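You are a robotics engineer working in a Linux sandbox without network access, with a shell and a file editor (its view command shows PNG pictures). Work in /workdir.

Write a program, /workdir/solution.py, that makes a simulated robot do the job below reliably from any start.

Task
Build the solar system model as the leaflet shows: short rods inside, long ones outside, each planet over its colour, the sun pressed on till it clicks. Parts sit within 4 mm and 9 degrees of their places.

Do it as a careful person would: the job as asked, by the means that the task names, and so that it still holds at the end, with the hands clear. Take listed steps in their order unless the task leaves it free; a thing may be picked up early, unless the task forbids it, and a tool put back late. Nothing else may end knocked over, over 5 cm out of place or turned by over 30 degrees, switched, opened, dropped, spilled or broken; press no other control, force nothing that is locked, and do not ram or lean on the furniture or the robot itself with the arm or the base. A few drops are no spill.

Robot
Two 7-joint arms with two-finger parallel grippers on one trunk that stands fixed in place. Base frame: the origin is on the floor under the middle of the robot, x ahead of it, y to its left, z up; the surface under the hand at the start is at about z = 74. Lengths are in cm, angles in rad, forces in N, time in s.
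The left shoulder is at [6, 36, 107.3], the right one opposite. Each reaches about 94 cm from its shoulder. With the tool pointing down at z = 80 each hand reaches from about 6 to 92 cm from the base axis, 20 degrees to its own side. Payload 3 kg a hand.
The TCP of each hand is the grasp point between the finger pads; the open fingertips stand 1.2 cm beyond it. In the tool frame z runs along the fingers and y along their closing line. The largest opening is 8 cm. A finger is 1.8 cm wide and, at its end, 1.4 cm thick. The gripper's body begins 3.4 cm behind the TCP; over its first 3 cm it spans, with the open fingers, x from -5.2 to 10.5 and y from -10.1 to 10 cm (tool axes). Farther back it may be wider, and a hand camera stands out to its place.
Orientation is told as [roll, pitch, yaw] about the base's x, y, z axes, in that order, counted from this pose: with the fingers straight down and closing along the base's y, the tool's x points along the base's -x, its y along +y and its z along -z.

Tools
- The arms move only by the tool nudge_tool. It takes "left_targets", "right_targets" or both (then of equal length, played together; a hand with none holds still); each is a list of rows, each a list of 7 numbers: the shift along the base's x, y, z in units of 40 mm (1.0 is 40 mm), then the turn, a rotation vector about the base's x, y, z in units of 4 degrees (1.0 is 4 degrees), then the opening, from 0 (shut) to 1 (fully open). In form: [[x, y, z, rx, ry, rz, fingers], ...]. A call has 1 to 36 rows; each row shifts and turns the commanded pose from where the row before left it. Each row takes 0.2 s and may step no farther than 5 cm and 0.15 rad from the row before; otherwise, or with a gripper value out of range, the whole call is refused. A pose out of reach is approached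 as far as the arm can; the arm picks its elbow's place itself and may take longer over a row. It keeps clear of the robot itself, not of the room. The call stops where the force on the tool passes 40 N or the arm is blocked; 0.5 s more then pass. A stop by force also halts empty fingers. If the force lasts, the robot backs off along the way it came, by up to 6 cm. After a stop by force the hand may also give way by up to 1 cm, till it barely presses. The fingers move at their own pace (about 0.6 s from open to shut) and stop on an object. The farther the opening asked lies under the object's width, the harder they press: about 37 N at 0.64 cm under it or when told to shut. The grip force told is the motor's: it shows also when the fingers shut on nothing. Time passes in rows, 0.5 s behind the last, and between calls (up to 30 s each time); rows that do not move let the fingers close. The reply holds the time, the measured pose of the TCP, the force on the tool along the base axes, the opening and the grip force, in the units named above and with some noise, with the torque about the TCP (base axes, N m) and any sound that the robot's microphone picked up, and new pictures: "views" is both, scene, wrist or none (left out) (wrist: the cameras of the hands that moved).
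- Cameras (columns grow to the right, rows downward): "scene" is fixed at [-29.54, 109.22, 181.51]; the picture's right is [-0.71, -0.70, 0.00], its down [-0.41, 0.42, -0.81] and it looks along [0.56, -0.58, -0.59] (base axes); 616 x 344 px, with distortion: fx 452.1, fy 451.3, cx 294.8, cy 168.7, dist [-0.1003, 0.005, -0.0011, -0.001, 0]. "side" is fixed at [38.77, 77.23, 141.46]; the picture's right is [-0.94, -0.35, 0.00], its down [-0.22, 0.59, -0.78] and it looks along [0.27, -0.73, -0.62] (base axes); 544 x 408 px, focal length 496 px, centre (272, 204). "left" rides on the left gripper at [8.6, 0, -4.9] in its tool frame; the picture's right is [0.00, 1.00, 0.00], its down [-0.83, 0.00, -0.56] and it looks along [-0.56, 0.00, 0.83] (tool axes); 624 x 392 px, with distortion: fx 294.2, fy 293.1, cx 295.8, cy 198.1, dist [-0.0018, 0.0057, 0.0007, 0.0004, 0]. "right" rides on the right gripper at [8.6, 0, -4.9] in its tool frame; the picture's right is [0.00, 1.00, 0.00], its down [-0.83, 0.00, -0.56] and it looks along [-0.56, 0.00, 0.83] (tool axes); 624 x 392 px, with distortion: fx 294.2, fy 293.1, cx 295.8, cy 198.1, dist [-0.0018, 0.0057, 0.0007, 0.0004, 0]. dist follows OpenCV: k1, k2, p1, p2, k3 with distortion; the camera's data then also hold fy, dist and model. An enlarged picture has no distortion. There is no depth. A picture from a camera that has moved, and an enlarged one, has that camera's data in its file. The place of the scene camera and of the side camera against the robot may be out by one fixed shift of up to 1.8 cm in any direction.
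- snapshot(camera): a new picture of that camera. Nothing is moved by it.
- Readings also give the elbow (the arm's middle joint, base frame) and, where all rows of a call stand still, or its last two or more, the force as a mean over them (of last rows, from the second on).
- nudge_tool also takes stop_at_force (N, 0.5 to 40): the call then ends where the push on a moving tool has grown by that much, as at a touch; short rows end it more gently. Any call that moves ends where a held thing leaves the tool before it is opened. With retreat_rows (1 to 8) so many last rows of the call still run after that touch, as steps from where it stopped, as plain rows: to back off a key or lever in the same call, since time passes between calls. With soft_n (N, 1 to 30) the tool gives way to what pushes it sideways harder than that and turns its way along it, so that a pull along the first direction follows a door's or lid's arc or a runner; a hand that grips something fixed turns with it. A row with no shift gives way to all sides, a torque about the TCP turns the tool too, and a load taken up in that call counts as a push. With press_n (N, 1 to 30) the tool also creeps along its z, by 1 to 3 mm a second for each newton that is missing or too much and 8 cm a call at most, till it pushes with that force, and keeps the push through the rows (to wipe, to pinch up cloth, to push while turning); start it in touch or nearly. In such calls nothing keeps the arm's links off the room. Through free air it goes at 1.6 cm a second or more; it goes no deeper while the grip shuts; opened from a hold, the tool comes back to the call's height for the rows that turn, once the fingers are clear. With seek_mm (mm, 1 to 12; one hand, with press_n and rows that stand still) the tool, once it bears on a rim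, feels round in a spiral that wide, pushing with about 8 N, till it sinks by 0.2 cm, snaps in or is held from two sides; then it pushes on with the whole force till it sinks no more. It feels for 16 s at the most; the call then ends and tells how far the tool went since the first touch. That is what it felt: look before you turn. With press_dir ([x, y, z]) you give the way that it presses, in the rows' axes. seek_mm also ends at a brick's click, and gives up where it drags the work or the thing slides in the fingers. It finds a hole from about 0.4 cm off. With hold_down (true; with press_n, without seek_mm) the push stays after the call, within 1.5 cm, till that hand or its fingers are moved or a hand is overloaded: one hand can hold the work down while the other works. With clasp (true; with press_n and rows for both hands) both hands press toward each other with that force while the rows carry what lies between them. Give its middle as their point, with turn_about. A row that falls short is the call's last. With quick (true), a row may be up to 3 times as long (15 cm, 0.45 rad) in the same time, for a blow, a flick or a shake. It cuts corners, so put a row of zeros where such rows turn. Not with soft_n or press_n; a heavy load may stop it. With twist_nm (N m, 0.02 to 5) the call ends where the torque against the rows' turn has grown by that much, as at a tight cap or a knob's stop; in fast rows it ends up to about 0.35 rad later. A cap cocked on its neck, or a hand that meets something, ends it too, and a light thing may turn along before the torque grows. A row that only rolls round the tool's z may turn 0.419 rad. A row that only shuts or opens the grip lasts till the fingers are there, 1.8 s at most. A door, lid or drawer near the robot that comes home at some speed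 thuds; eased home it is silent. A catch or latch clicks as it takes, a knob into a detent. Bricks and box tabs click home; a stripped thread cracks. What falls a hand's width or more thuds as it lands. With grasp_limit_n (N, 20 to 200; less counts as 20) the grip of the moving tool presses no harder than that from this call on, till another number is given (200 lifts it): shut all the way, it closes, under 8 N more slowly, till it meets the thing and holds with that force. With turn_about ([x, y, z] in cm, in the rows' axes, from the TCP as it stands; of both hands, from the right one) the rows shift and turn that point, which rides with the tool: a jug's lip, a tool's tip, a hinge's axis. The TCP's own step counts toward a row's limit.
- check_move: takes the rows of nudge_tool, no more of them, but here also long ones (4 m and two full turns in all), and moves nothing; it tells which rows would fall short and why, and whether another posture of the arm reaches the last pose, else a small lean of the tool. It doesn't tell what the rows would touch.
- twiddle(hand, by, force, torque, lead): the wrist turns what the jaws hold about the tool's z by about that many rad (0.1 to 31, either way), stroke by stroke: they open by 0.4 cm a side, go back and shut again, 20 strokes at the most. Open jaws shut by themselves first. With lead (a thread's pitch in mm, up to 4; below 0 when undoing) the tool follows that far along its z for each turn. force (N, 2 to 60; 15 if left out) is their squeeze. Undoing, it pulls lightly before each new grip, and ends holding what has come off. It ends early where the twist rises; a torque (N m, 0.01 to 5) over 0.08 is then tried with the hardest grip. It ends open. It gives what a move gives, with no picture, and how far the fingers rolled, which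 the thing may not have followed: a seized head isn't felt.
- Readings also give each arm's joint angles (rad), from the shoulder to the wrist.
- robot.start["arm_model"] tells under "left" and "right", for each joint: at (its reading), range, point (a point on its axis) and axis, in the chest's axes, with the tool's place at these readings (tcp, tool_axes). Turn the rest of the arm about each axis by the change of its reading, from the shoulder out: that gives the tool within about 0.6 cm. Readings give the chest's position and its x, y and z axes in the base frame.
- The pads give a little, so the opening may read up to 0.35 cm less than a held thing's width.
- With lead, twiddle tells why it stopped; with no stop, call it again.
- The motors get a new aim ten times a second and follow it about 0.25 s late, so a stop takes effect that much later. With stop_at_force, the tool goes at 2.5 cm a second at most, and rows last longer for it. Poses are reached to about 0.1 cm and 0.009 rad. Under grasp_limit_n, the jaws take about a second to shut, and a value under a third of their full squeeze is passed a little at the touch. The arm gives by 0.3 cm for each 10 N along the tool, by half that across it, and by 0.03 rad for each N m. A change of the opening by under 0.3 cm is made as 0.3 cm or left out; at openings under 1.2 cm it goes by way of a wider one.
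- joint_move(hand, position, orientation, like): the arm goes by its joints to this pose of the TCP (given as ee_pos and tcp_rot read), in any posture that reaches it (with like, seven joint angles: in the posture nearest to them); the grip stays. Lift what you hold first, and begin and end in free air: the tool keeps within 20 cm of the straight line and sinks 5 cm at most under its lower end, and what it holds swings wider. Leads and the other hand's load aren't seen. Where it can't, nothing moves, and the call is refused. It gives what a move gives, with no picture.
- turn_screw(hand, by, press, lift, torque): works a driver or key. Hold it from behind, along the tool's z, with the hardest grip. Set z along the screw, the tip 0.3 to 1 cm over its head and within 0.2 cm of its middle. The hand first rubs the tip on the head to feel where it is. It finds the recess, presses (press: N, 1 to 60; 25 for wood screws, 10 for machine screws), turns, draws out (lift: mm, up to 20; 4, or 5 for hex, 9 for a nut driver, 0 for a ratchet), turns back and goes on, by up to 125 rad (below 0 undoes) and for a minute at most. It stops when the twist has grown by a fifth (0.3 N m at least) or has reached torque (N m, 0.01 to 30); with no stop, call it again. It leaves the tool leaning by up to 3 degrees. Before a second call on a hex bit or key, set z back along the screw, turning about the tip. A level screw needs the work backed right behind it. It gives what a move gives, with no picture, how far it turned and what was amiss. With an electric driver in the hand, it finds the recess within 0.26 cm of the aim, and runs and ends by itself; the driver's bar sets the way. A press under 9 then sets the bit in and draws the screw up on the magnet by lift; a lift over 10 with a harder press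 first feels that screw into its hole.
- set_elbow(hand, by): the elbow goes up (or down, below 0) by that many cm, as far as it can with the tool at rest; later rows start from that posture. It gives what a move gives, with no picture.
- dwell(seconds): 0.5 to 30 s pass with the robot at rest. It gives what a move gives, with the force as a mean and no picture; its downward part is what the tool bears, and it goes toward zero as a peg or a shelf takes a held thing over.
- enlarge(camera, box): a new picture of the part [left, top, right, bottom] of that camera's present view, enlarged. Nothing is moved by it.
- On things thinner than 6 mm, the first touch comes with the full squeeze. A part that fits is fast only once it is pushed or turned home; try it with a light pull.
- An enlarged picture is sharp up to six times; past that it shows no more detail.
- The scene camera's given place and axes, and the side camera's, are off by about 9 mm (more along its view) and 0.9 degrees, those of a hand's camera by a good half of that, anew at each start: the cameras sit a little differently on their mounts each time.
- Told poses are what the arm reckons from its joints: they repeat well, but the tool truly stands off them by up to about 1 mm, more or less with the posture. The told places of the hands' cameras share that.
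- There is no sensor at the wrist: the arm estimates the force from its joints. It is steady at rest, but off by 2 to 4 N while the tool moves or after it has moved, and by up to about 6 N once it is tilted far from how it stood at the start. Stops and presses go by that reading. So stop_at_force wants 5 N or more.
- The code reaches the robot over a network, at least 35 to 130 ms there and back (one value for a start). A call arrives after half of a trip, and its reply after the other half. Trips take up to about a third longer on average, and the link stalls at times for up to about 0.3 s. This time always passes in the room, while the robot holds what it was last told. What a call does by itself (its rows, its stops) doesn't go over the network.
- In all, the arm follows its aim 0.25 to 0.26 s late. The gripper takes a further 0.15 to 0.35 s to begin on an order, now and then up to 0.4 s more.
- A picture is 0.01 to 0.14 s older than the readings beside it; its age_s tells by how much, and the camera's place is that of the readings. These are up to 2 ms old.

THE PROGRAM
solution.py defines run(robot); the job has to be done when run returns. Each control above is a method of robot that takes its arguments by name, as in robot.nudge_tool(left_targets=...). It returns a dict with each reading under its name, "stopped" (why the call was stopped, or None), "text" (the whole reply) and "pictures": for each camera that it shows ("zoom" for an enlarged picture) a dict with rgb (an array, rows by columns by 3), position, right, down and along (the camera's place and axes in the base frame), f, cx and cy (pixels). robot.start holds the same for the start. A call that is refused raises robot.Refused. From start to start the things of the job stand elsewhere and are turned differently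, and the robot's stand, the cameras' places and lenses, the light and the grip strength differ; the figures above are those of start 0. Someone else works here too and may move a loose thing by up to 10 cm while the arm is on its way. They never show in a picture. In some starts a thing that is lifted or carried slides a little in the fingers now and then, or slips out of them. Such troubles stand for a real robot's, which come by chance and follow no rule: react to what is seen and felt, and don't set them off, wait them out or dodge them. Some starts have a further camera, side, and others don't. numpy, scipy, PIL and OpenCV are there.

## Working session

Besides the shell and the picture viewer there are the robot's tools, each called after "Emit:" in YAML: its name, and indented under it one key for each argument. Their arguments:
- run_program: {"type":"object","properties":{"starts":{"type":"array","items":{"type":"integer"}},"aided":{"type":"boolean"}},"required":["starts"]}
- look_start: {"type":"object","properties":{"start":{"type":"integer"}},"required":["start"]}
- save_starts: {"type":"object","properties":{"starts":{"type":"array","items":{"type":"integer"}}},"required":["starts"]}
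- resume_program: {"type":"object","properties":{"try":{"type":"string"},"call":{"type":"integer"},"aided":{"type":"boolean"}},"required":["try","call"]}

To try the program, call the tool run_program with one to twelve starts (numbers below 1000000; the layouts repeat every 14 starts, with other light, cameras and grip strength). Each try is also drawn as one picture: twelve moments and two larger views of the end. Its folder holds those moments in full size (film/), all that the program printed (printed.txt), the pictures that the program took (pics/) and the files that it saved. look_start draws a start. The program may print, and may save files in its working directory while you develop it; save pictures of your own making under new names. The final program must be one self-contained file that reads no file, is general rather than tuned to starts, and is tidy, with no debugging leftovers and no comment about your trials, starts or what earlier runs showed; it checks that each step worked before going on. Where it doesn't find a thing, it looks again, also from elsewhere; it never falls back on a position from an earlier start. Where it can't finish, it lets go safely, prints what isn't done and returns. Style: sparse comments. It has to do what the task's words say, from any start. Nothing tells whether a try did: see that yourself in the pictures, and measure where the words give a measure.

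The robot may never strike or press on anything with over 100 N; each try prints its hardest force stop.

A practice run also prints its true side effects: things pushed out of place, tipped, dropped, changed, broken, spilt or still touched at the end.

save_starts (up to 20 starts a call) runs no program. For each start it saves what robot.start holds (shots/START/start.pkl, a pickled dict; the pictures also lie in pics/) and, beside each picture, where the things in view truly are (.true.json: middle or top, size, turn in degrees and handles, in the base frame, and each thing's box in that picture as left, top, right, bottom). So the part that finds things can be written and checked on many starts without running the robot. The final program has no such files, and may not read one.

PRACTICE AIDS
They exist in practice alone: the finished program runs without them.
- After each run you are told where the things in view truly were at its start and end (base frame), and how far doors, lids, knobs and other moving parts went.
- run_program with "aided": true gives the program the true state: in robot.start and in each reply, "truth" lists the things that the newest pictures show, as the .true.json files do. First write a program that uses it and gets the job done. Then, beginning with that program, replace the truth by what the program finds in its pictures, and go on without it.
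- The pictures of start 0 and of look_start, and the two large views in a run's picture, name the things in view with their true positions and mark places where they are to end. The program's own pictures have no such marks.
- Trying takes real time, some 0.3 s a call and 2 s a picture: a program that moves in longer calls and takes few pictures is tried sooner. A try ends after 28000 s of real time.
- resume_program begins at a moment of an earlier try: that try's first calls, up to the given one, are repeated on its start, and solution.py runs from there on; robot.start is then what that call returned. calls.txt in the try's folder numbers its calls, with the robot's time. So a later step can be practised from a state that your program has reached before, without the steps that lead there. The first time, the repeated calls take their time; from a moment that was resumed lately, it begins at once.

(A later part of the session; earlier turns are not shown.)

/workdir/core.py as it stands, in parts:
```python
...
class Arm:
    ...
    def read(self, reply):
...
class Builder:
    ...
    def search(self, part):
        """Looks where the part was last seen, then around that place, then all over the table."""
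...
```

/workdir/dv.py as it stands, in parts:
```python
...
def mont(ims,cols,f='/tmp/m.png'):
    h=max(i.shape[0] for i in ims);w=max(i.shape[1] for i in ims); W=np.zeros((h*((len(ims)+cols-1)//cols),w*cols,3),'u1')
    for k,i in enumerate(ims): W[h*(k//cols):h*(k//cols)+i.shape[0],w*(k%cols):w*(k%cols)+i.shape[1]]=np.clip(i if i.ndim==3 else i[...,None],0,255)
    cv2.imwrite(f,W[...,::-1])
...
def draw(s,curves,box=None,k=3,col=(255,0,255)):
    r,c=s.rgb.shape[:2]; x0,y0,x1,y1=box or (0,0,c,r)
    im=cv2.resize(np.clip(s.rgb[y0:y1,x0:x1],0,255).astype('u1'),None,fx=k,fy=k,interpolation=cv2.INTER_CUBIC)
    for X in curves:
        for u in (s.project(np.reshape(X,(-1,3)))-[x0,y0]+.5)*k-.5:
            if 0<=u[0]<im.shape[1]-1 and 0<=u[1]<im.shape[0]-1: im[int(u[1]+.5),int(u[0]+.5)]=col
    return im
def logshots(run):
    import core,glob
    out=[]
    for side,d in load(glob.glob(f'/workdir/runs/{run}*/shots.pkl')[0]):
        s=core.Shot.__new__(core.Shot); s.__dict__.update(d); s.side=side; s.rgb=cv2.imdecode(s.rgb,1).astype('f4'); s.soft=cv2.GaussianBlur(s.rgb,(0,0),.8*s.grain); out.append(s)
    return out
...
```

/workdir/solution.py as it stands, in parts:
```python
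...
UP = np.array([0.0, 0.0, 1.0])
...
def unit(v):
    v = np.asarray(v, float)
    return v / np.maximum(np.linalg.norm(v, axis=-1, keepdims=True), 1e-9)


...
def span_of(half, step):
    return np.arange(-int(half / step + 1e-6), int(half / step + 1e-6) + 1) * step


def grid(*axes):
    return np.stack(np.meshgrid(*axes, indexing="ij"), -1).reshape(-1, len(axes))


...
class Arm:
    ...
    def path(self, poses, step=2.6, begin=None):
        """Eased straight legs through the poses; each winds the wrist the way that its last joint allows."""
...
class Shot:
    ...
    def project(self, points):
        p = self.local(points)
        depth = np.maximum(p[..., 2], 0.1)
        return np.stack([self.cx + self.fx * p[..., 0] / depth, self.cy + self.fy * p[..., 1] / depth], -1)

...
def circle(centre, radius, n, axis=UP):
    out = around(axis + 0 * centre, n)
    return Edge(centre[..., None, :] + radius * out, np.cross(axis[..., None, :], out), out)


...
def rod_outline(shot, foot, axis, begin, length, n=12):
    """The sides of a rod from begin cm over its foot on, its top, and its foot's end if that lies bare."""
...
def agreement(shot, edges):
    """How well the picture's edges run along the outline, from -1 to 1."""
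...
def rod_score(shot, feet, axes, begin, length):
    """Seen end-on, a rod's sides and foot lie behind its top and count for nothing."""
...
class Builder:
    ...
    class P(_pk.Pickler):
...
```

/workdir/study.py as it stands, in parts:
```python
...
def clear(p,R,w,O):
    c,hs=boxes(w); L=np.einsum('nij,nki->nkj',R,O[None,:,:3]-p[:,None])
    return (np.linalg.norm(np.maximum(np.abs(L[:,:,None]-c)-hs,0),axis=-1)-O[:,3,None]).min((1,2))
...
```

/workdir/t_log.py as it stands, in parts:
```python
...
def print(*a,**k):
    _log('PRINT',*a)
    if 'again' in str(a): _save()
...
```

```bash
cd /workdir && cat dv.py | head -70; python3 dv.py 040_start204 500,503,508,560,565 3 0.9; ls /tmp/t5.py && cat /tmp/t5.py
```

```text
import numpy as np, pickle, cv2
from scipy.spatial.transform import Rotation as Rot
from scipy.optimize import least_squares
from scipy.ndimage import map_coordinates, gaussian_filter
np.set_printoptions(precision=3,suppress=True,linewidth=150)
R0=np.diag([-1.,1,-1])
def rpy2R(r): return Rot.from_euler('xyz',r).as_matrix()@R0
def load(f): return pickle.load(open(f,'rb'))
def camRt(p):
    R=np.array([p['right'],p['down'],p['along']]).T; u,_,vt=np.linalg.svd(R); return u@vt,np.array(p['position'],float)
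def proj(p,X,d=None):
    R,t=camRt(p)
    if d is not None: t=t+R@d[:3]; R=R@Rot.from_rotvec(d[3:]).as_matrix()
    c=(np.asarray(X,float)-t)@R; x=c[...,0]/c[...,2]; y=c[...,1]/c[...,2]
    if 'dist' in p:
        k1,k2,p1,p2,k3=p['dist']; r=x*x+y*y; s=1+k1*r+k2*r*r+k3*r**3
        x,y=x*s+2*p1*x*y+p2*(r+2*x*x),y*s+p1*(r+2*y*y)+2*p2*x*y
    return np.stack([p['cx']+p['f']*x,p['cy']+p.get('fy',p['f'])*y],-1)
def samp(im,uv): 
    return cv2.remap(im,uv[...,0].astype('f4'),uv[...,1].astype('f4'),cv2.INTER_LINEAR)
def shots(f):
    import core
    D,T=load(f); out={}
    for h,S in D.items():
        out[h]=[]
        for d in S:
            s=core.Shot.__new__(core.Shot); s.__dict__.update(d); s.rgb=s.rgb.astype('f4'); s.grain=d.get('grain',1.); s.slopes=None; s.soft=cv2.GaussianBlur(s.rgb,(0,0),.8*s.grain); out[h].append(s)
    return out,T
def mont(ims,cols,f='/tmp/m.png'):
    h=max(i.shape[0] for i in ims);w=max(i.shape[1] for i in ims); W=np.zeros((h*((len(ims)+cols-1)//cols),w*cols,3),'u1')
    for k,i in enumerate(ims): W[h*(k//cols):h*(k//cols)+i.shape[0],w*(k%cols):w*(k%cols)+i.shape[1]]=np.clip(i if i.ndim==3 else i[...,None],0,255)
    cv2.imwrite(f,W[...,::-1])
class FakeRobot:
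    def __init__(s,start): s.start=start
def start_shots(n):
    import core,json
    d=load(f'/workdir/shots/{n}/start.pkl'); out={}
    for h in('left','right'):
        a=core.Arm(FakeRobot(d),h); a.lens=d['pictures'][h]; p,r=core.told_pose(a.lens); a.mount=(a.rot.T@(p-a.pos),a.rot.T@r)
        out[h]=(a,core.Shot(a,a.lens))
    T={}
    for c in d['pictures']:
        for t in json.load(open(f'/workdir/shots/{n}/pics/000_{c}.true.json'))['things']: T[(t['name'],tuple(t['centre']))]=t
    return out,list(T.values())
def draw(s,curves,box=None,k=3,col=(255,0,255)):
    r,c=s.rgb.shape[:2]; x0,y0,x1,y1=box or (0,0,c,r)
    im=cv2.resize(np.clip(s.rgb[y0:y1,x0:x1],0,255).astype('u1'),None,fx=k,fy=k,interpolation=cv2.INTER_CUBIC)
    for X in curves:
        for u in (s.project(np.reshape(X,(-1,3)))-[x0,y0]+.5)*k-.5:
            if 0<=u[0]<im.shape[1]-1 and 0<=u[1]<im.shape[0]-1: im[int(u[1]+.5),int(u[0]+.5)]=col
    return im
def logshots(run):
    import core,glob
    out=[]
    for side,d in load(glob.glob(f'/workdir/runs/{run}*/shots.pkl')[0]):
        s=core.Shot.__new__(core.Shot); s.__dict__.update(d); s.side=side; s.rgb=cv2.imdecode(s.rgb,1).astype('f4'); s.soft=cv2.GaussianBlur(s.rgb,(0,0),.8*s.grain); out.append(s)
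    return out
def show(run,ns,cols=3,k=.7):
    S=[s for s in logshots(run) if s.n in ns]
    ims=[cv2.resize(s.rgb,None,fx=k*624/s.rgb.shape[1],fy=k*624/s.rgb.shape[1],interpolation=cv2.INTER_AREA) for s in S]
    for s,i in zip(S,ims): cv2.putText(i,str(s.n),(3,14),0,.5,(255,0,255),1)
    mont(ims,cols)
if __name__=='__main__':
    import sys; show(sys.argv[1],[int(a) for a in sys.argv[2].split(',')],*[t(a) for t,a in zip((int,float),sys.argv[3:])])
/tmp/t5.py
import sys,re,glob; sys.path.insert(0,'/workdir')
import solution as S, dv, numpy as np, time
import builtins; P=builtins.print
def shots(run):
    d={s.n:s for s in dv.logshots(run)}
    for s in d.values(): s.__class__=S.Shot
    return d
class A:
    def __init__(s,sh): s.sh=sh
    def chart(s,*a): return s.sh
def go(run,st,ns,pos,ax,d=2.75):
    B=S._load(None,glob.glob(f'/workdir/runs/{run}/state{st}.pkl')[0]); T=B.table; D=shots(run)
    p=[q for q in T.parts if q.pos is None and q.is_rod][0]; p.pos,p.axis=np.array(pos),S.unit(ax); it=iter(ns)
    def la(t,w): P('   way',np.round(w)); return A(D[next(it)])
    B.look_at=la; S._LOG.clear(); t=time.time()
    try: B.inspect(p); P(run,p.pos.round(2),p.axis.round(2),p.doubtful)
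    except S.Trouble as e: P(run,e)
    P('   ',[l[12:] for l in S._LOG],round(time.time()-t,1))
go('039_start101',100,(194,203),[67.86, 21.17, 78.31], [-0.01, 0.2, 0.98])
go('039_start101',100,(191,146+51),[67.86, 21.17, 78.31], [-0.01, 0.2, 0.98])
go('039_start101',100,(194,200),[67.13, 20.99, 78.31], [-0.01, 0.2, 0.98])
go('038_start91',162,(174,171),[68.96, 33.93, 78.27], [0,0,1])
go('038_start91',162,(214,171),[68.96, 33.93, 78.27], [0,0,1])
go('038_start91',162,(208,214),[68.96, 33.93, 78.27], [0,0,1])
go('038_start90',93,(107,100),[74.0,7.67,80.1], [0,0,1])
go('038_start95',195,(201,206),[72.54,18.36,79.03], [0,0,1])
```

View /tmp/m.png

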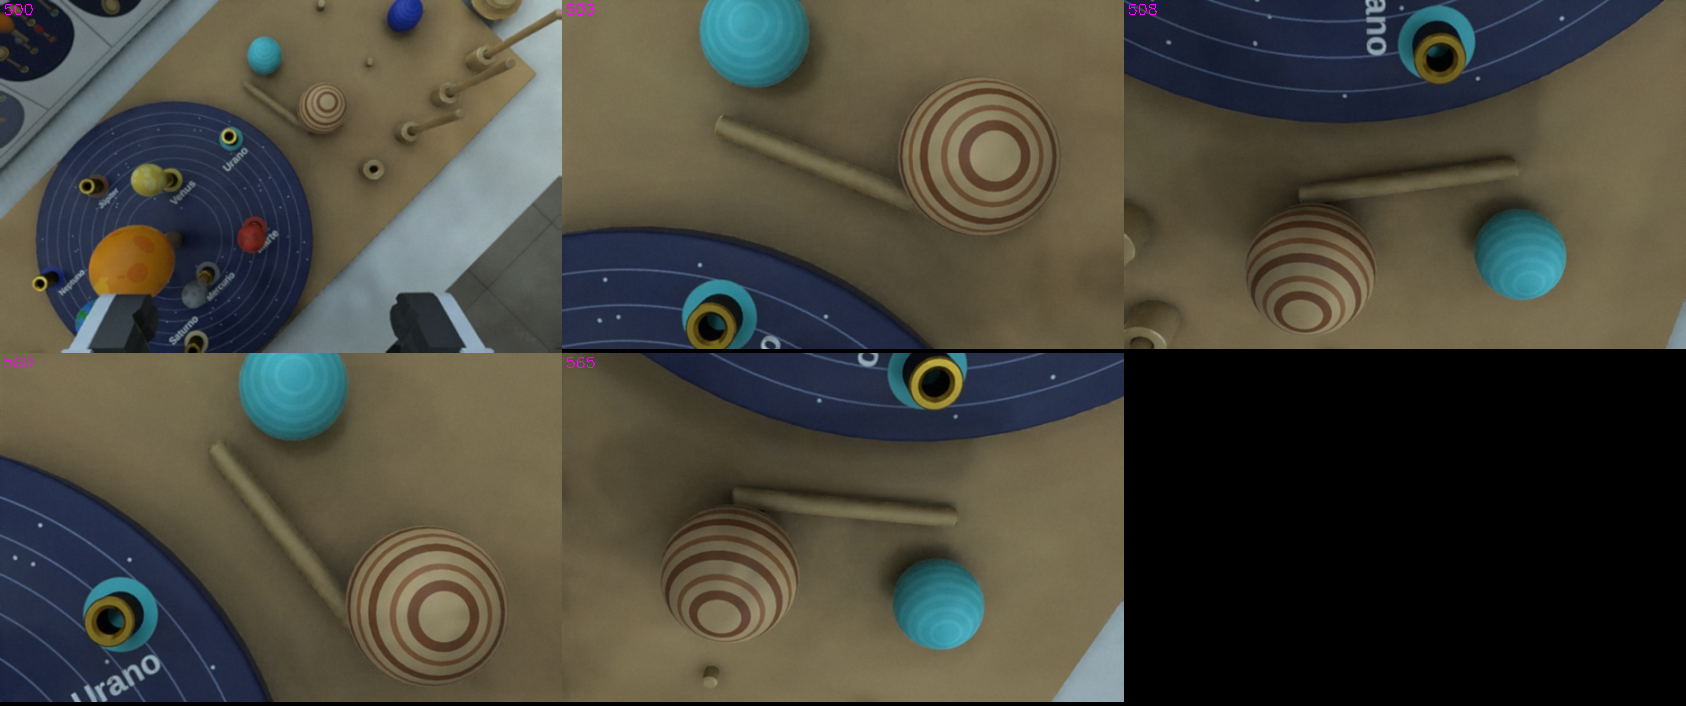

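```bash
cd /workdir && cat src/d_fit.py | sed -n 1,170p; grep -n "TRUTH a long\|TRUTH a short" runs/040_start204/log.txt | tail -3; ls runs/040_start204/*.pkl runs/040_start207/*.pkl | tr '\n' ' '; python3 dv.py 040_start207 579,584,587,591,609,612 3 0.9
```

```text
# ---------------------------------------------------------------- fitting shapes to edges

def any_edge(profile):
    return dist(profile[:, 2:], profile[:, :-2]) / (0.012 * profile[:, 1:-1].sum(-1) + 2.0)


def dark_edge(profile):
    grey = np.log(np.maximum(profile.sum(-1), 0) + 30)
    return 13 * np.maximum(grey[:, 2:] - grey[:, :-2], 0)


def line_on_navy(profile):
    grey = profile.sum(-1)
    side = np.pad(grey, ((0, 0), (5, 5)), mode="edge")
    navy = np.median(profile[..., 2] - 1.02 * profile[..., 0], axis=1) > 0
    return (np.maximum(grey - np.maximum(side[:, :-10], side[:, 10:]), 0) * navy[:, None])[:, 1:-1] / 5


@dataclass
class Edge:
    """Points on an outline, the outline's direction there and the way out of the shape."""
    points: np.ndarray
    along: np.ndarray
    outward: np.ndarray
    response: object = any_edge
    in_front: bool = False


# The outlines take one pose or an array of them.

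def circle(centre, radius, n, axis=UP):
    out = around(axis + 0 * centre, n)
    return Edge(centre[..., None, :] + radius * out, np.cross(axis[..., None, :], out), out)


def ball_outline(shot, centre, radius, n=48):
    way = centre - shot.pos
    near = np.minimum((radius / dist(way)) ** 2, 0.9)[..., None]
    return circle(centre - near * way, radius * np.sqrt(1 - near[..., None]), n, unit(way))


def rod_outline(shot, foot, axis, begin, length, n=12):
    """The sides of a rod from begin cm over its foot on, its top, and its foot's end if that lies bare."""
    foot, axis = (v[..., None, :] for v in np.broadcast_arrays(foot, axis))
    way = foot - shot.pos
    way = way - axis * (way * axis).sum(-1, keepdims=True)
    near = np.minimum((ROD_R / np.maximum(dist(way), 1e-6)) ** 2, 1)[..., None]
    side = unit(np.cross(axis, way))
    out = np.repeat([1, -1], n)[:, None] * side
    t = np.tile(np.linspace(begin + 0.15, length - 0.15, n), 2)[:, None]
    edges = [Edge(foot + t * axis - near * way + ROD_R * np.sqrt(1 - near) * out, axis + 0 * out, out)]
    for t, sign in ((length - 0.07, 1), (0.07, -1))[:1 if begin else 2]:
        end = foot + t * axis
        facing = sign * ((shot.pos - end) * axis).sum(-1, keepdims=True) > 0
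        a = np.linspace(0.15, np.pi - 0.15, n)[:, None]
        a = np.where(facing, 2 * a, -a)
        out = np.cos(a) * side + np.sin(a) * unit(way)
        edges.append(Edge(end + ROD_R * out, np.cross(axis, out), out))
    return edges


def holder_outline(foot, n=24):
    return [circle(foot + HOLDER_H * UP, radius, k) for radius, k in ((HOLDER_R - 0.02, n), (RIM_R - 0.02, n // 2))]


def hidden(shot, points, balls=()):
    """Whether the camera's own fingers or one of the balls (x, y, z, r) lie before the points."""
    eye = shot.to_tool(shot.pos)
    way = shot.to_tool(points) - eye
    way = np.where(np.abs(way) < 1e-6, 1e-6, way)
    covered = np.zeros(points.shape[:-1], bool)
    middles, halves, _ = gripper_boxes(shot.width)
    for middle, half in zip(middles[6:], halves[6:] + 0.08):
        a, b = (middle - half - eye) / way, (middle + half - eye) / way
        near, far = np.minimum(a, b).max(-1), np.maximum(a, b).min(-1)
        covered |= (near < far) & (near < 1) & (far > 0)
    if len(balls):
        reach = balls[:, :3] - shot.pos
        along = unit(points - shot.pos) @ reach.T
        covered |= ((dist(reach) ** 2 - along ** 2 < balls[:, 3] ** 2) & (along > 0)
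                    & (along < dist(points, shot.pos)[..., None])).any(-1)
    return covered


def agreement(shot, edges):
    """How well the picture's edges run along the outline, from -1 to 1."""
    if shot.slopes is None:
        logs = cv2.GaussianBlur(np.log(np.maximum(shot.soft, 0) + 20), (0, 0), 0.5 * shot.grain) * shot.grain
        gx, gy = (cv2.Sobel(logs, -1, *order, scale=1 / 8) for order in ((1, 0), (0, 1)))
        xx, yy, xy = (gx * gx).sum(-1), (gy * gy).sum(-1), (gx * gy).sum(-1)
        shot.slopes = np.stack([yy - xx, -2 * xy], -1) / (xx + yy + 0.018 ** 2)[..., None]
    points, along = (np.concatenate([getattr(e, name) for e in edges], -2) for name in ("points", "along"))
    uv = shot.project(points)
    tx, ty = np.moveaxis(unit(shot.project(points + 0.02 * along) - uv), -1, 0)
    slopes, seen = shot.pixels(uv, shot.slopes), shot.inside(uv)
    value = slopes[..., 0] * (tx * tx - ty * ty) + 2 * slopes[..., 1] * tx * ty
    return (value * seen).sum(-1) / np.maximum(seen.sum(-1), 0.7 * seen.shape[-1])


def trace(shot, edge, span, balls):
    """Seeks the picture's edge across the outline. Gives places, normals, weights and what is in view."""
    uv = shot.project(edge.points)
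    tangent = unit(shot.project(edge.points + 0.01 * edge.along) - uv)
    normal = tangent[:, ::-1] * [1, -1]
    normal *= np.sign(((shot.project(edge.points + 0.01 * edge.outward) - uv) * normal).sum(-1, keepdims=True))
    steps = np.arange(-span - 3, span + 3.01, 0.5)
    line = uv[:, None] + shot.grain * steps[:, None] * normal[:, None]
    strength = edge.response(sum(shot.pixels(line + k * shot.grain * tangent[:, None]) for k in (-1, 0, 1)) / 3)
    steps = steps[1:-1]
    k = (strength * np.exp(-0.7 * (steps / span) ** 2) * (np.abs(steps) <= span)).argmax(1).clip(1, len(steps) - 2)
    a, b, c = (strength[np.arange(len(k)), k + j] for j in (-1, 0, 1))
    seen = shot.inside(uv, 3) & (edge.in_front or ~hidden(shot, edge.points, balls))
    peak = (b >= a) & (b >= c) & seen
    offset = steps[k] + 0.25 * (a - c) / np.minimum(a - 2 * b + c, -1e-6) * peak
    return uv + shot.grain * offset[:, None] * normal, normal / shot.grain, peak * np.clip(b - 0.5, 0, 1), seen


def fit_edges(shots, outline, start, spread, spans, balls=()):
    """Fits x so that the edges outline(x, shot) lie on the pictures' edges. Gives x and the share that then does."""
    x, start, share = np.array(start, float), np.array(start, float), 0.0
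    for span in spans:
        marks = [[np.concatenate(part) for part in zip(*(trace(shot, e, span, balls) for e in outline(x, shot)))]
                 for shot in shots]
        weight, seen = (np.concatenate([mark[i] for mark in marks]) for i in (2, 3))

        def misses(y):
            points = [np.concatenate([e.points for e in outline(y, shot)]) for shot in shots]
            return np.concatenate([((shot.project(p) - mark[0]) * mark[1]).sum(-1)
                                   for shot, p, mark in zip(shots, points, marks)])

        def cost(y):
            miss = misses(y) / max(0.25 * span, 0.5)
            return np.r_[np.sign(miss) * np.sqrt(weight * np.log1p(miss ** 2)), (y - start) / spread]

        x = least_squares(cost, x, x_scale=spread, max_nfev=10, ftol=1e-4).x
        share = (weight * (np.abs(misses(x)) < max(0.8, 0.4 * span))).sum() / max(seen.sum(), 16)
    return x, share


# ---------------------------------------------------------------- the camera's mount, from the finger pads

def pad_outline(shot):
    front, top, heel, back = 0.88, 1.05, -0.45, shot.width / 2 + 0.88
    inner, t = shot.width / 2 + 0.15, np.linspace(0.08, 0.92, 12)[:, None]
    points, along, outward = [], [], []
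    for mirror in np.array([[1, 1, 1], [1, -1, 1]]):
        for a, b, out in np.array([((front, back, heel), (front, back, top), (0, 1, 0)),
                                   ((front, back - 0.06, heel), (-front, back - 0.06, heel), (0, 1, 0)),
                                   ((front, inner, top), (front, back, top), (0, 0, 1)),
                                   ((-front, inner, heel + 0.05), (-front, back - 0.1, heel + 0.05), (-1, 0, 0))]) * mirror:
            points.append(a + t * (b - a))
            along.append(0 * t + unit(b - a))
            outward.append(0 * t + out)
    points, along, outward = (np.concatenate(part) @ shot.tool[1].T for part in (points, along, outward))
    return Edge(shot.tool[0] + points, along, outward, dark_edge, True)


def mount_from_pads(shot):
    pads = pad_outline(shot.correct(np.zeros(6)))
    shifts = grid(*[np.arange(-1.5, 1.51, 0.1)] * 3)
    grey = np.log(np.maximum(shot.soft.sum(-1), 0) + 30)
    moved, out = pads.points[::2] - (shifts @ shot.tool[1].T)[:, None], 0.1 * pads.outward[::2]
    contrast = shot.colours(moved + out, grey) - shot.colours(moved - out, grey)
    start = np.r_[shifts[contrast.clip(-0.3, 0.9).mean(1).argmax()], 0, 0, 0]
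    return fit_edges([shot], lambda x, s: [pad_outline(s.correct(x))], start, [0.5] * 3 + [0.006] * 3, (4, 2.5, 1.5))[0]
434:[2083s #1082]   TRUTH a long rod [81.6, -16.0, 84.2] [-6.85, -13.84, 3.35] tilt 0 believed 0
435:[2083s #1083]   TRUTH a long rod held [-0.75, -6.28, -9.11] tilt 90 believed 0
436:[2083s #1083]   TRUTH a long rod held [-0.05, -0.08, 0.09] tilt 0 believed 0
runs/040_start204/shots.pkl runs/040_start204/state1028.pkl runs/040_start204/state199.pkl runs/040_start204/state258.pkl runs/040_start204/state274.pkl runs/040_start204/state495.pkl runs/040_start204/state51.pkl runs/040_start204/state616.pkl runs/040_start204/state715.pkl runs/040_start204/state823.pkl runs/040_start204/state929.pkl runs/040_start204/state96.pkl runs/040_start207/shots.pkl runs/040_start207/state1073.pkl runs/040_start207/state126.pkl runs/040_start207/state208.pkl runs/040_start207/state252.pkl runs/040_start207/state298.pkl runs/040_start207/state497.pkl runs/040_start207/state51.pkl runs/040_start207/state576.pkl runs/040_start207/state591.pkl runs/040_start207/state604.pkl runs/040_start207/state616.pkl runs/040_start207/state733.pkl runs/040_start207/state846.pkl runs/040_start207/state964.pkl runs/040_start207/state97.pkl 
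```

View /tmp/m.png

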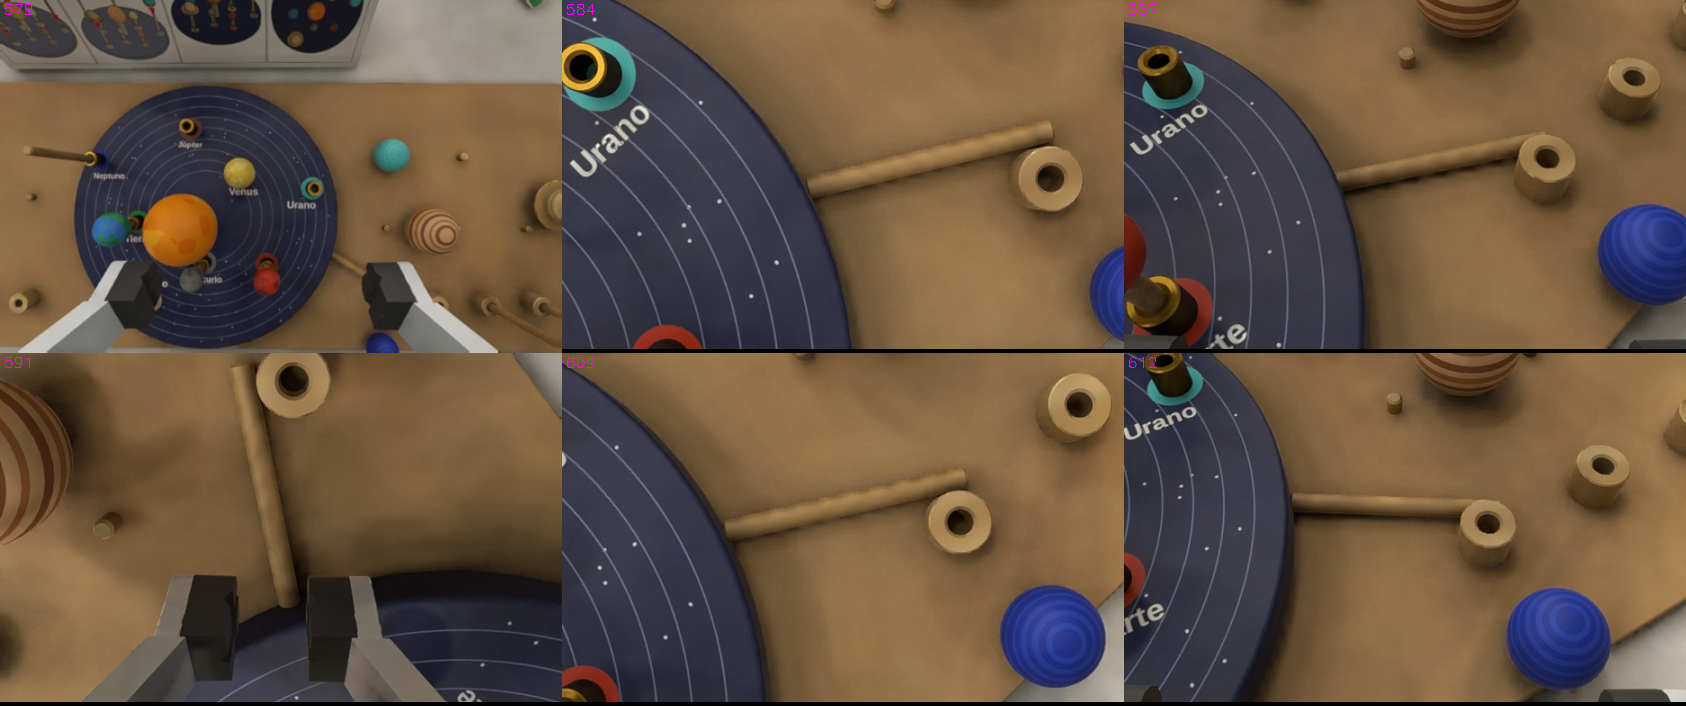

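```bash
cd /workdir && cat > /tmp/t6.py <<'E'
import sys,re,glob; sys.path.insert(0,'/workdir')
import solution as S, dv, numpy as np, time
from solution import *
import builtins; P=builtins.print
_c={}
def shots(run):
    if run not in _c:
        d={s.n:s for s in dv.logshots(run)}
        for s in d.values(): s.__class__=S.Shot
        _c.clear(); _c[run]=d
    return _c[run]
ims=[]
def go(run,ns,pos,ax,L=9.):
    D=shots(run); pos=np.array(pos); ax=unit(ax); side=np.cross(UP,ax)
    for n in ns:
        s=D[n]; t=time.time()
        m=grid(span_of(3.2,.2),span_of(1.6,.08),span_of(.45,.02))
        mid=pos+m[:,:1]*ax+m[:,1:2]*side; axes=unit(ax+m[:,2:]*side)
        sc=np.concatenate([rod_score(s,mid[i:i+20000]-L/2*axes[i:i+20000],axes[i:i+20000],0,L) for i in range(0,len(m),20000)])
        k=sc.argmax(); e=rod_outline(s,mid[k]-L/2*axes[k],axes[k],0,L)
        P(run,n,mid[k].round(2),axes[k].round(2),m[k].round(2),round(sc[k],2),[round(float(agreement(s,[x])),2) for x in e],round(time.time()-t,1))
        im=dv.draw(s,[x.points for x in e],k=1); im=cv2.resize(im,(560,352))
        for x in e:
            for u in s.project(x.points)*560/s.rgb.shape[1]: cv2.circle(im,(int(u[0]),int(u[1])),1,(255,0,255),-1)
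        ims.append(im)
go('040_start204',(503,508,517,560,565),[80.5,-22.11,74.95],[.98,.17,0])
go('040_start207',(584,587,609,612),[73.55,-4.56,74.89],[.5,.87,0])
dv.mont(ims,3)
E
python3 /tmp/t6.py
```

```text
040_start204 503 [ 83.03 -21.51  74.95] [0.87 0.49 0.  ] [2.6  0.16 0.36] 0.39 [0.32, 0.01, 0.83] 0.5
040_start204 508 [ 80.87 -21.88  74.95] [0.97 0.23 0.  ] [0.4  0.16 0.06] 0.61 [0.76, 0.33, 0.74] 0.4
040_start204 517 [ 81.49 -23.16  74.95] [0.91 0.41 0.  ] [ 0.8  -1.2   0.26] 0.39 [0.14, 0.45, 0.57] 0.4
040_start204 560 [ 81.06 -22.99  74.95] [0.93 0.38 0.  ] [ 0.4  -0.96  0.22] 0.47 [0.25, 0.6, 0.55] 0.4
040_start204 565 [ 80.91 -22.12  74.95] [0.99 0.17 0.  ] [ 0.4  -0.08  0.  ] 0.61 [0.87, 0.56, 0.4] 0.4
040_start207 584 [71.26 -6.94 74.89] [0.43 0.9  0.  ] [-3.2   0.8   0.08] 0.66 [0.59, 0.9, 0.51] 0.4
040_start207 587 [71.19 -6.9  74.89] [0.53 0.85 0.  ] [-3.2   0.88 -0.04] 0.81 [0.66, 0.88, 0.88] 0.4
040_start207 609 [71.22 -6.68 74.89] [0.67 0.74 0.  ] [-3.    0.96 -0.22] 0.66 [0.4, 0.78, 0.81] 0.4
040_start207 612 [72.71 -5.69 74.89] [0.66 0.75 0.  ] [-1.4   0.16 -0.2 ] 0.66 [0.59, 0.47, 0.91] 0.4
```

View /tmp/m.png

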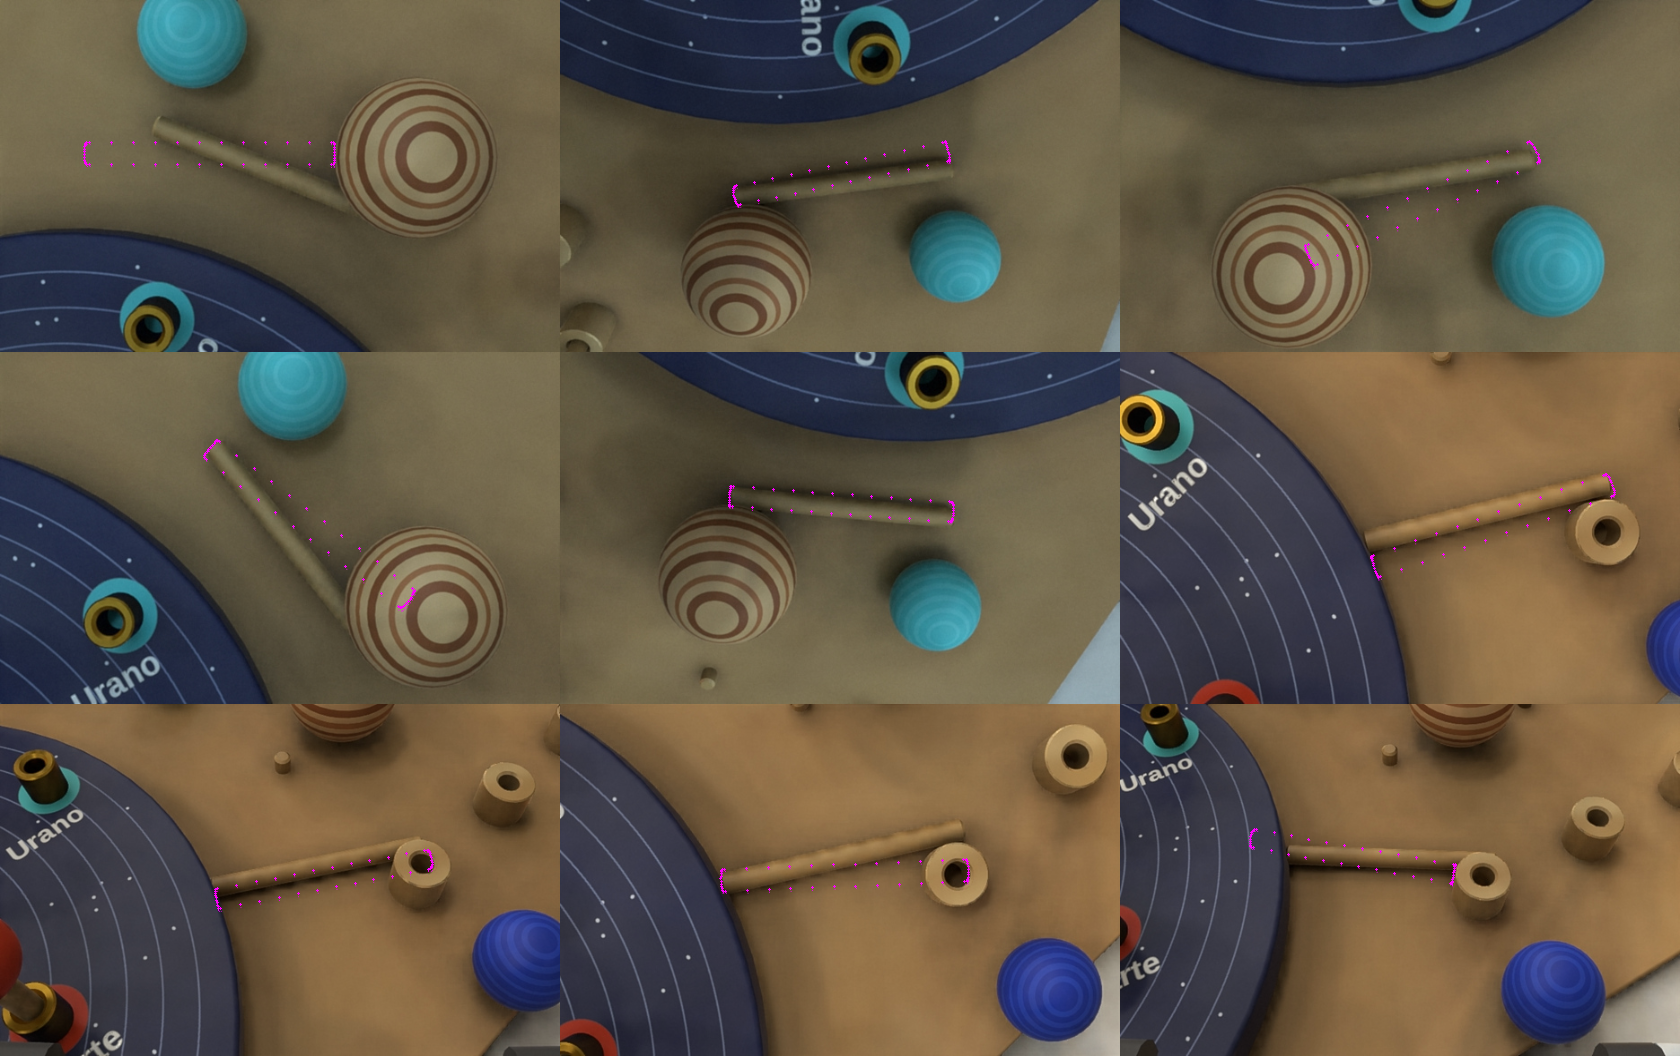

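```bash
cd /workdir && cat > /tmp/cases.py <<'E'
import re,glob,pickle
out=[]
for d in sorted(glob.glob('/workdir/runs/040_start*')):
    L=open(d+'/log.txt').read().split('\n')
    for i,l in enumerate(L):
        if 'HARNESS drop' not in l: continue
        name='long' if 'long' in l else 'short'
        tr=None
        for k in range(i-2,min(i+8,len(L))):
            m=re.search(r'TRUTH a %s rod (\[.*?\]) .* tilt (\d+)'%name,L[k])
            if m and int(m[2])>20: tr=(eval(m[1]),int(m[2]))
        st=next((int(re.search(r'#(\d+)',L[k])[1]) for k in range(i,i+4) if 'slipped' in L[k]),None)
        if not tr: continue
        for k in range(i,min(i+40,len(L))):
            if k>i and 'HARNESS' in L[k]: break
            if 'loose_poses [(' in L[k]:
                F=eval(L[k].split('loose_poses ')[1].replace('np.float64',''))
                F=[(eval(f[1]),eval(f[2])) for f in F]
                f=F[0]
                if sum((a-b)**2 for a,b in zip(f[0],tr[0]))<16 and f[1][2]==0:
                    ns=[int(re.search(r'#(\d+)',x)[1]) for x in L[k+1:k+8] if 'measure_rod' in x][:2]
                    old=[x.split('measure_rod')[1] for x in L[k+1:k+8] if 'measure_rod' in x][:2]
                    res=next((x for x in L[k+1:k+9] if 'SEARCH' in x),'')
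                    out.append((d.split('/')[-1],st,name,tr,f,ns)); print(out[-1],old,res[-50:]); break
pickle.dump(out,open('/tmp/cases.pkl','wb'))
E
python3 /tmp/cases.py
```

```text
('040_start200', 97, 'short', ([71.3, 13.9, 76.8], 90), ([71.37, 13.89, 76.69], [-0.77, 0.64, 0.0]), [103, 106]) [' [-0.15, -0.01, 0.0] tilt 1.4 0.74', ' [0.09, -0.07, 0.07] tilt 0.5 0.63'] short rod [71.36, 13.87, 76.69] [-0.78, 0.62, 0.0]
('040_start200', 170, 'short', ([67.6, 40.0, 76.2], 117), ([67.57, 39.29, 74.89], [-0.17, 0.98, 0.0]), [182, 185]) [' [-0.09, 0.8, 0.0] tilt 0.7 0.52', ' [0.07, -0.4, 0.09] tilt 26.9 0.59'] ort rod [67.49, 39.99, 76.23] [-0.15, 0.88, -0.45]
('040_start200', 299, 'short', ([68.7, 33.8, 75.0], 90), ([68.57, 34.09, 74.89], [-0.94, 0.34, 0.0]), [311, 314]) [' [0.06, -0.35, 0.0] tilt 1.2 0.75', ' [0.04, -0.02, 0.25] tilt 0.5 0.56'] short rod [68.65, 33.67, 74.89] [-0.93, 0.36, 0.0]
('040_start200', 481, 'long', ([84.5, 19.8, 77.8], 103), ([84.37, 19.89, 76.69], [0.0, 1.0, 0.0]), [490, 493]) [' [0.03, 0.07, 0.0] tilt 0.2 0.61', ' [-0.0, -0.01, 0.16] tilt 0.6 0.62']  a long rod [84.41, 19.95, 76.69] [-0.0, 1.0, 0.0]
('040_start200', 591, 'long', ([85.9, 16.5, 76.8], 90), ([85.77, 16.69, 76.69], [-0.99, 0.13, 0.0]), [600, 605]) [' [0.18, -0.26, 0.0] tilt 1.6 0.85', ' [-0.13, 0.01, 0.06] tilt 0.3 0.52'] a long rod [85.83, 16.58, 76.69] [-0.99, 0.1, 0.0]
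('040_start201', 121, 'short', ([68.0, 31.6, 75.0], 90), ([67.73, 31.88, 74.94], [-0.98, 0.22, 0.0]), [127, 130]) [' [0.31, -0.45, 0.0] tilt 1.2 0.66', ' [0.44, -0.04, 1.25] tilt 28.3 0.38'] hort rod [68.16, 31.46, 74.89] [-0.86, 0.19, 0.47]
('040_start201', 199, 'short', ([84.8, 28.7, 75.0], 90), ([85.13, 28.88, 74.94], [0.98, 0.17, 0.0]), [205, 208]) [' [-0.26, 0.04, 0.0] tilt 0.7 0.64', ' [-0.01, -0.0, 0.05] tilt 0.4 0.69']  short rod [84.86, 28.88, 74.94] [0.98, 0.19, 0.0]
('040_start201', 420, 'long', ([80.6, -5.4, 76.8], 90), ([80.73, -5.32, 76.74], [-0.84, 0.54, 0.0]), [428, 431]) [' [0.12, 0.18, 0.0] tilt 5.1 0.86', ' [-0.03, 0.02, -0.16] tilt 0.0 0.64']  long rod [80.59, -5.45, 76.74] [-0.79, 0.61, 0.0]
('040_start202', 96, 'short', ([85.9, -5.3, 76.8], 90), ([85.96, -5.23, 76.73], [-0.71, 0.71, 0.0]), [107, 112]) [' [-0.06, -0.1, 0.0] tilt 0.9 0.74', ' [-0.06, 0.06, 0.35] tilt 0.3 0.64'] short rod [85.87, -5.24, 77.09] [-0.72, 0.7, -0.0]
('040_start203', 144, 'short', ([71.1, -1.9, 76.8], 90), ([71.14, -1.95, 76.71], [0.26, 0.97, 0.0]), [156, 159]) [' [-0.0, 0.12, 0.0] tilt 0.4 0.75', ' [-0.01, -0.03, 0.04] tilt 0.1 0.60']  short rod [71.15, -1.86, 76.71] [0.25, 0.97, 0.0]
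('040_start203', 198, 'short', ([75.6, 12.1, 76.8], 90), ([75.54, 12.05, 76.71], [0.04, 1.0, 0.0]), [207, 210]) [' [-0.08, 0.08, 0.0] tilt 1.1 0.72', ' [0.0, -0.0, 0.04] tilt 2.2 0.66'] a short rod [75.52, 12.12, 76.71] [0.02, 1.0, 0.0]
('040_start203', 467, 'long', ([87.2, 16.7, 76.8], 114), ([87.14, 16.45, 74.91], [0.68, 0.74, 0.0]), [476, 481]) [' [0.22, -0.09, 0.0] tilt 1.9 0.68', ' [-0.16, -0.16, 0.16] tilt 22.5 0.48'] long rod [87.31, 16.58, 76.79] [0.65, 0.65, -0.38]
('040_start203', 591, 'long', ([83.6, -22.1, 75.0], 90), ([83.74, -22.35, 74.91], [-0.09, 1.0, 0.0]), [597, 600]) [' [-0.27, 0.2, 0.0] tilt 0.0 0.62', ' [-0.01, 0.14, 0.35] tilt 1.2 0.64']  long rod [83.46, -22.0, 75.16] [-0.09, 1.0, 0.02]
('040_start204', 199, 'short', ([67.4, 21.1, 75.0], 90), ([67.5, 21.09, 74.95], [0.98, 0.22, 0.0]), [205, 208]) [' [-0.12, 0.2, 0.0] tilt 2.5 0.67', ' [-0.46, -0.14, -1.0] tilt 1.6 0.55']  short rod [66.95, 21.05, 74.95] [0.97, 0.26, 0.0]
('040_start204', 258, 'short', ([70.4, 32.6, 75.0], 90), ([70.3, 32.29, 74.95], [0.42, 0.91, 0.0]), [267, 270]) [' [-0.01, 0.42, 0.0] tilt 2.0 0.73', ' [0.01, 0.01, -0.29] tilt 0.2 0.50']  short rod [70.39, 32.69, 74.95] [0.39, 0.92, 0.0]
('040_start204', 495, 'long', ([80.9, -22.2, 75.0], 90), ([80.5, -22.11, 74.95], [0.98, 0.17, 0.0]), [503, 508]) [' [0.46, -0.45, 0.0] tilt 8.7 0.40', ' [0.04, 0.03, -0.83] tilt 12.7 0.49'] 
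('040_start205', 98, 'short', ([77.8, 2.1, 76.8], 90), ([77.52, 2.26, 76.71], [-1.0, 0.09, 0.0]), [108, 113]) [' [0.28, -0.13, 0.0] tilt 0.1 0.70', ' [0.01, -0.0, 0.08] tilt 0.1 0.72']  a short rod [77.8, 2.13, 76.71] [-1.0, 0.09, 0.0]
('040_start205', 156, 'short', ([71.8, 22.7, 75.0], 90), ([71.92, 22.86, 74.91], [0.38, 0.92, 0.0]), [164, 167]) [' [-0.22, -0.06, 0.0] tilt 1.2 0.60', ' [-0.01, -0.03, 0.07] tilt 4.6 0.58']  short rod [71.75, 22.78, 74.91] [0.36, 0.93, 0.0]
('040_start205', 180, 'short', ([65.5, 8.7, 75.0], 90), ([65.52, 8.86, 74.91], [-0.22, 0.98, 0.0]), [186, 189]) [' [-0.01, -0.06, 0.0] tilt 2.7 0.62', ' [0.01, -0.01, 0.18] tilt 0.2 0.47']  short rod [65.38, 8.75, 74.91] [-0.17, 0.99, 0.0]
('040_start205', 270, 'short', ([54.7, 4.5, 74.4], 90), ([54.72, 4.46, 74.31], [0.0, 1.0, 0.0]), [280, 283]) [' [-0.06, 0.11, 0.0] tilt 0.4 0.75', ' [0.0, -0.12, -0.04] tilt 0.3 0.61'] a short rod [54.68, 4.46, 74.31] [-0.01, 1.0, 0.0]
('040_start205', 436, 'long', ([76.9, -26.1, 75.0], 90), ([77.32, -26.34, 74.91], [-0.98, 0.22, 0.0]), [442, 445]) [' [-0.43, -0.04, 0.0] tilt 4.3 0.73', ' [-0.03, 0.0, -0.17] tilt 0.8 0.67'] long rod [76.93, -26.05, 74.91] [-0.99, 0.14, 0.0]
('040_start205', 529, 'long', ([82.7, -28.4, 75.0], 90), ([82.52, -28.54, 74.91], [1.0, 0.09, 0.0]), [535, 540]) [' [0.24, -0.11, 0.0] tilt 0.0 0.54', ' [-0.13, -0.01, 0.04] tilt 0.1 0.45'] a long rod [82.69, -28.51, 74.91] [1.0, 0.09, 0.0]
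('040_start205', 606, 'long', ([71.0, -35.8, 75.0], 90), ([70.92, -36.14, 74.91], [0.38, 0.92, 0.0]), [612, 615]) [' [0.13, 0.3, 0.0] tilt 0.8 0.70', ' [0.01, 0.02, -0.25] tilt 1.6 0.62']  long rod [70.99, -35.82, 74.91] [0.39, 0.92, 0.0]
('040_start206', 354, 'long', ([84.2, 2.2, 76.8], 90), ([84.3, 2.27, 76.73], [0.87, 0.5, 0.0]), [360, 367]) [' [-0.01, -0.22, 0.0] tilt 2.2 0.79', ' [-0.01, -0.0, 0.08] tilt 0.5 0.58'] H a long rod [84.19, 2.2, 76.73] [0.88, 0.47, 0.0]
('040_start207', 252, 'short', ([67.8, 29.4, 75.0], 90), ([68.15, 29.64, 74.89], [0.71, 0.71, 0.0]), [261, 264]) [' [-0.25, -0.35, 0.0] tilt 1.1 0.59', ' [-0.36, -0.36, -0.86] tilt 1.0 0.44']  short rod [67.51, 28.98, 74.89] [0.72, 0.69, 0.0]
('040_start207', 497, 'long', ([77.1, 2.2, 76.8], 90), ([77.15, 1.84, 76.69], [0.17, 0.98, 0.0]), [503, 508]) [' [-0.13, 0.33, 0.0] tilt 0.2 0.84', ' [0.01, 0.07, 0.09] tilt 0.1 0.79']  a long rod [77.05, 2.24, 76.69] [0.17, 0.99, 0.0]
('040_start207', 576, 'long', ([71.8, -7.1, 75.0], 90), ([73.55, -4.56, 74.89], [0.5, 0.87, 0.0]), [584, 587]) [' [-0.33, -1.58, 0.0] tilt 11.8 0.50', ' [-0.23, -0.26, -1.08] tilt 13.6 0.66'] long rod [72.33, -5.77, 74.87] [0.65, 0.72, -0.24]
('040_start208', 94, 'short', ([82.3, -17.7, 76.8], 90), ([82.36, -17.5, 76.78], [0.42, 0.91, 0.0]), [103, 106]) [' [-0.02, -0.09, 0.0] tilt 0.1 0.78', ' [-0.01, -0.01, 0.0] tilt 0.0 0.68']  short rod [82.33, -17.6, 76.78] [0.42, 0.91, 0.0]
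('040_start208', 143, 'short', ([73.1, 14.6, 75.0], 90), ([73.16, 14.7, 74.98], [0.04, 1.0, 0.0]), [155, 158]) [' [0.09, -0.13, 0.0] tilt 2.8 0.67', ' [0.01, 0.06, -0.33] tilt 5.0 0.59'] a short rod [73.12, 14.62, 74.98] [0.09, 1.0, 0.0]
('040_start208', 204, 'short', ([72.5, 9.3, 75.0], 90), ([72.56, 9.3, 74.98], [0.17, 0.98, 0.0]), [210, 213]) [' [-0.05, -0.0, 0.0] tilt 2.6 0.69', ' [-0.01, -0.03, -0.02] tilt 2.4 0.60'] a short rod [72.37, 9.28, 74.98] [0.22, 0.98, 0.0]
('040_start208', 410, 'long', ([79.9, -6.3, 76.8], 90), ([79.96, -6.3, 76.78], [0.99, 0.13, 0.0]), [423, 428]) [' [0.01, 0.14, 0.0] tilt 1.0 0.53', ' [-0.04, -0.01, 0.04] tilt 0.2 0.85'] a long rod [79.94, -6.25, 76.78] [0.99, 0.15, 0.0]
('040_start209', 96, 'short', ([84.0, -9.5, 76.8], 90), ([84.02, -9.45, 76.74], [-0.46, 0.89, 0.0]), [107, 114]) [' [-0.06, -0.16, 0.0] tilt 1.2 0.75', ' [-0.07, 0.13, 0.23] tilt 1.8 0.77'] short rod [83.93, -9.44, 76.74] [-0.48, 0.88, 0.0]
('040_start210', 146, 'short', ([71.6, 4.8, 76.8], 90), ([71.76, 4.81, 76.74], [0.04, 1.0, 0.0]), [159, 162]) [' [-0.11, 0.0, 0.0] tilt 1.3 0.70', ' [0.03, -0.65, 2.3] tilt 28.3 0.53']  short rod [71.72, 4.49, 77.73] [0.03, 0.88, 0.47]
('040_start210', 259, 'short', ([74.1, 13.7, 76.8], 90), ([74.16, 13.81, 76.74], [-0.71, 0.71, 0.0]), [265, 268]) [' [-0.01, -0.17, 0.0] tilt 0.9 0.67', ' [-0.1, 0.09, 0.01] tilt 0.1 0.55']  short rod [74.08, 13.77, 76.74] [-0.72, 0.7, 0.0]
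('040_start210', 419, 'long', ([64.4, -12.4, 75.7], 107), ([64.56, -12.59, 74.94], [-0.87, 0.5, 0.0]), [429, 432]) [' [-0.17, -0.12, 0.0] tilt 2.5 0.70', ' [0.08, -0.04, -0.52] tilt 17.1 0.71'] ng rod [64.39, -12.49, 75.74] [-0.85, 0.44, -0.29]
('040_start210', 487, 'long', ([82.5, -4.4, 76.8], 90), ([82.56, -4.59, 76.74], [0.91, 0.42, 0.0]), [495, 500]) [' [0.04, -0.02, 0.0] tilt 2.0 0.73', ' [0.03, 0.01, -0.01] tilt 0.1 0.64'] a long rod [82.57, -4.45, 76.74] [0.92, 0.39, 0.0]
('040_start210', 664, 'long', ([79.2, -16.0, 75.0], 90), ([79.16, -15.99, 74.94], [0.98, 0.22, 0.0]), [670, 675]) [' [-0.01, -0.01, 0.0] tilt 0.1 0.79', ' [0.04, 0.01, -0.17] tilt 0.1 0.82']  long rod [79.18, -15.99, 74.94] [0.98, 0.22, 0.0]
('040_start211', 143, 'short', ([71.3, 4.5, 76.8], 90), ([71.38, 4.41, 76.67], [-0.34, 0.94, 0.0]), [156, 159]) [' [-0.1, -0.06, 0.0] tilt 1.6 0.70', ' [-0.02, 0.06, 0.84] tilt 3.5 0.67'] short rod [71.32, 4.45, 77.34] [-0.37, 0.93, 0.06]
```

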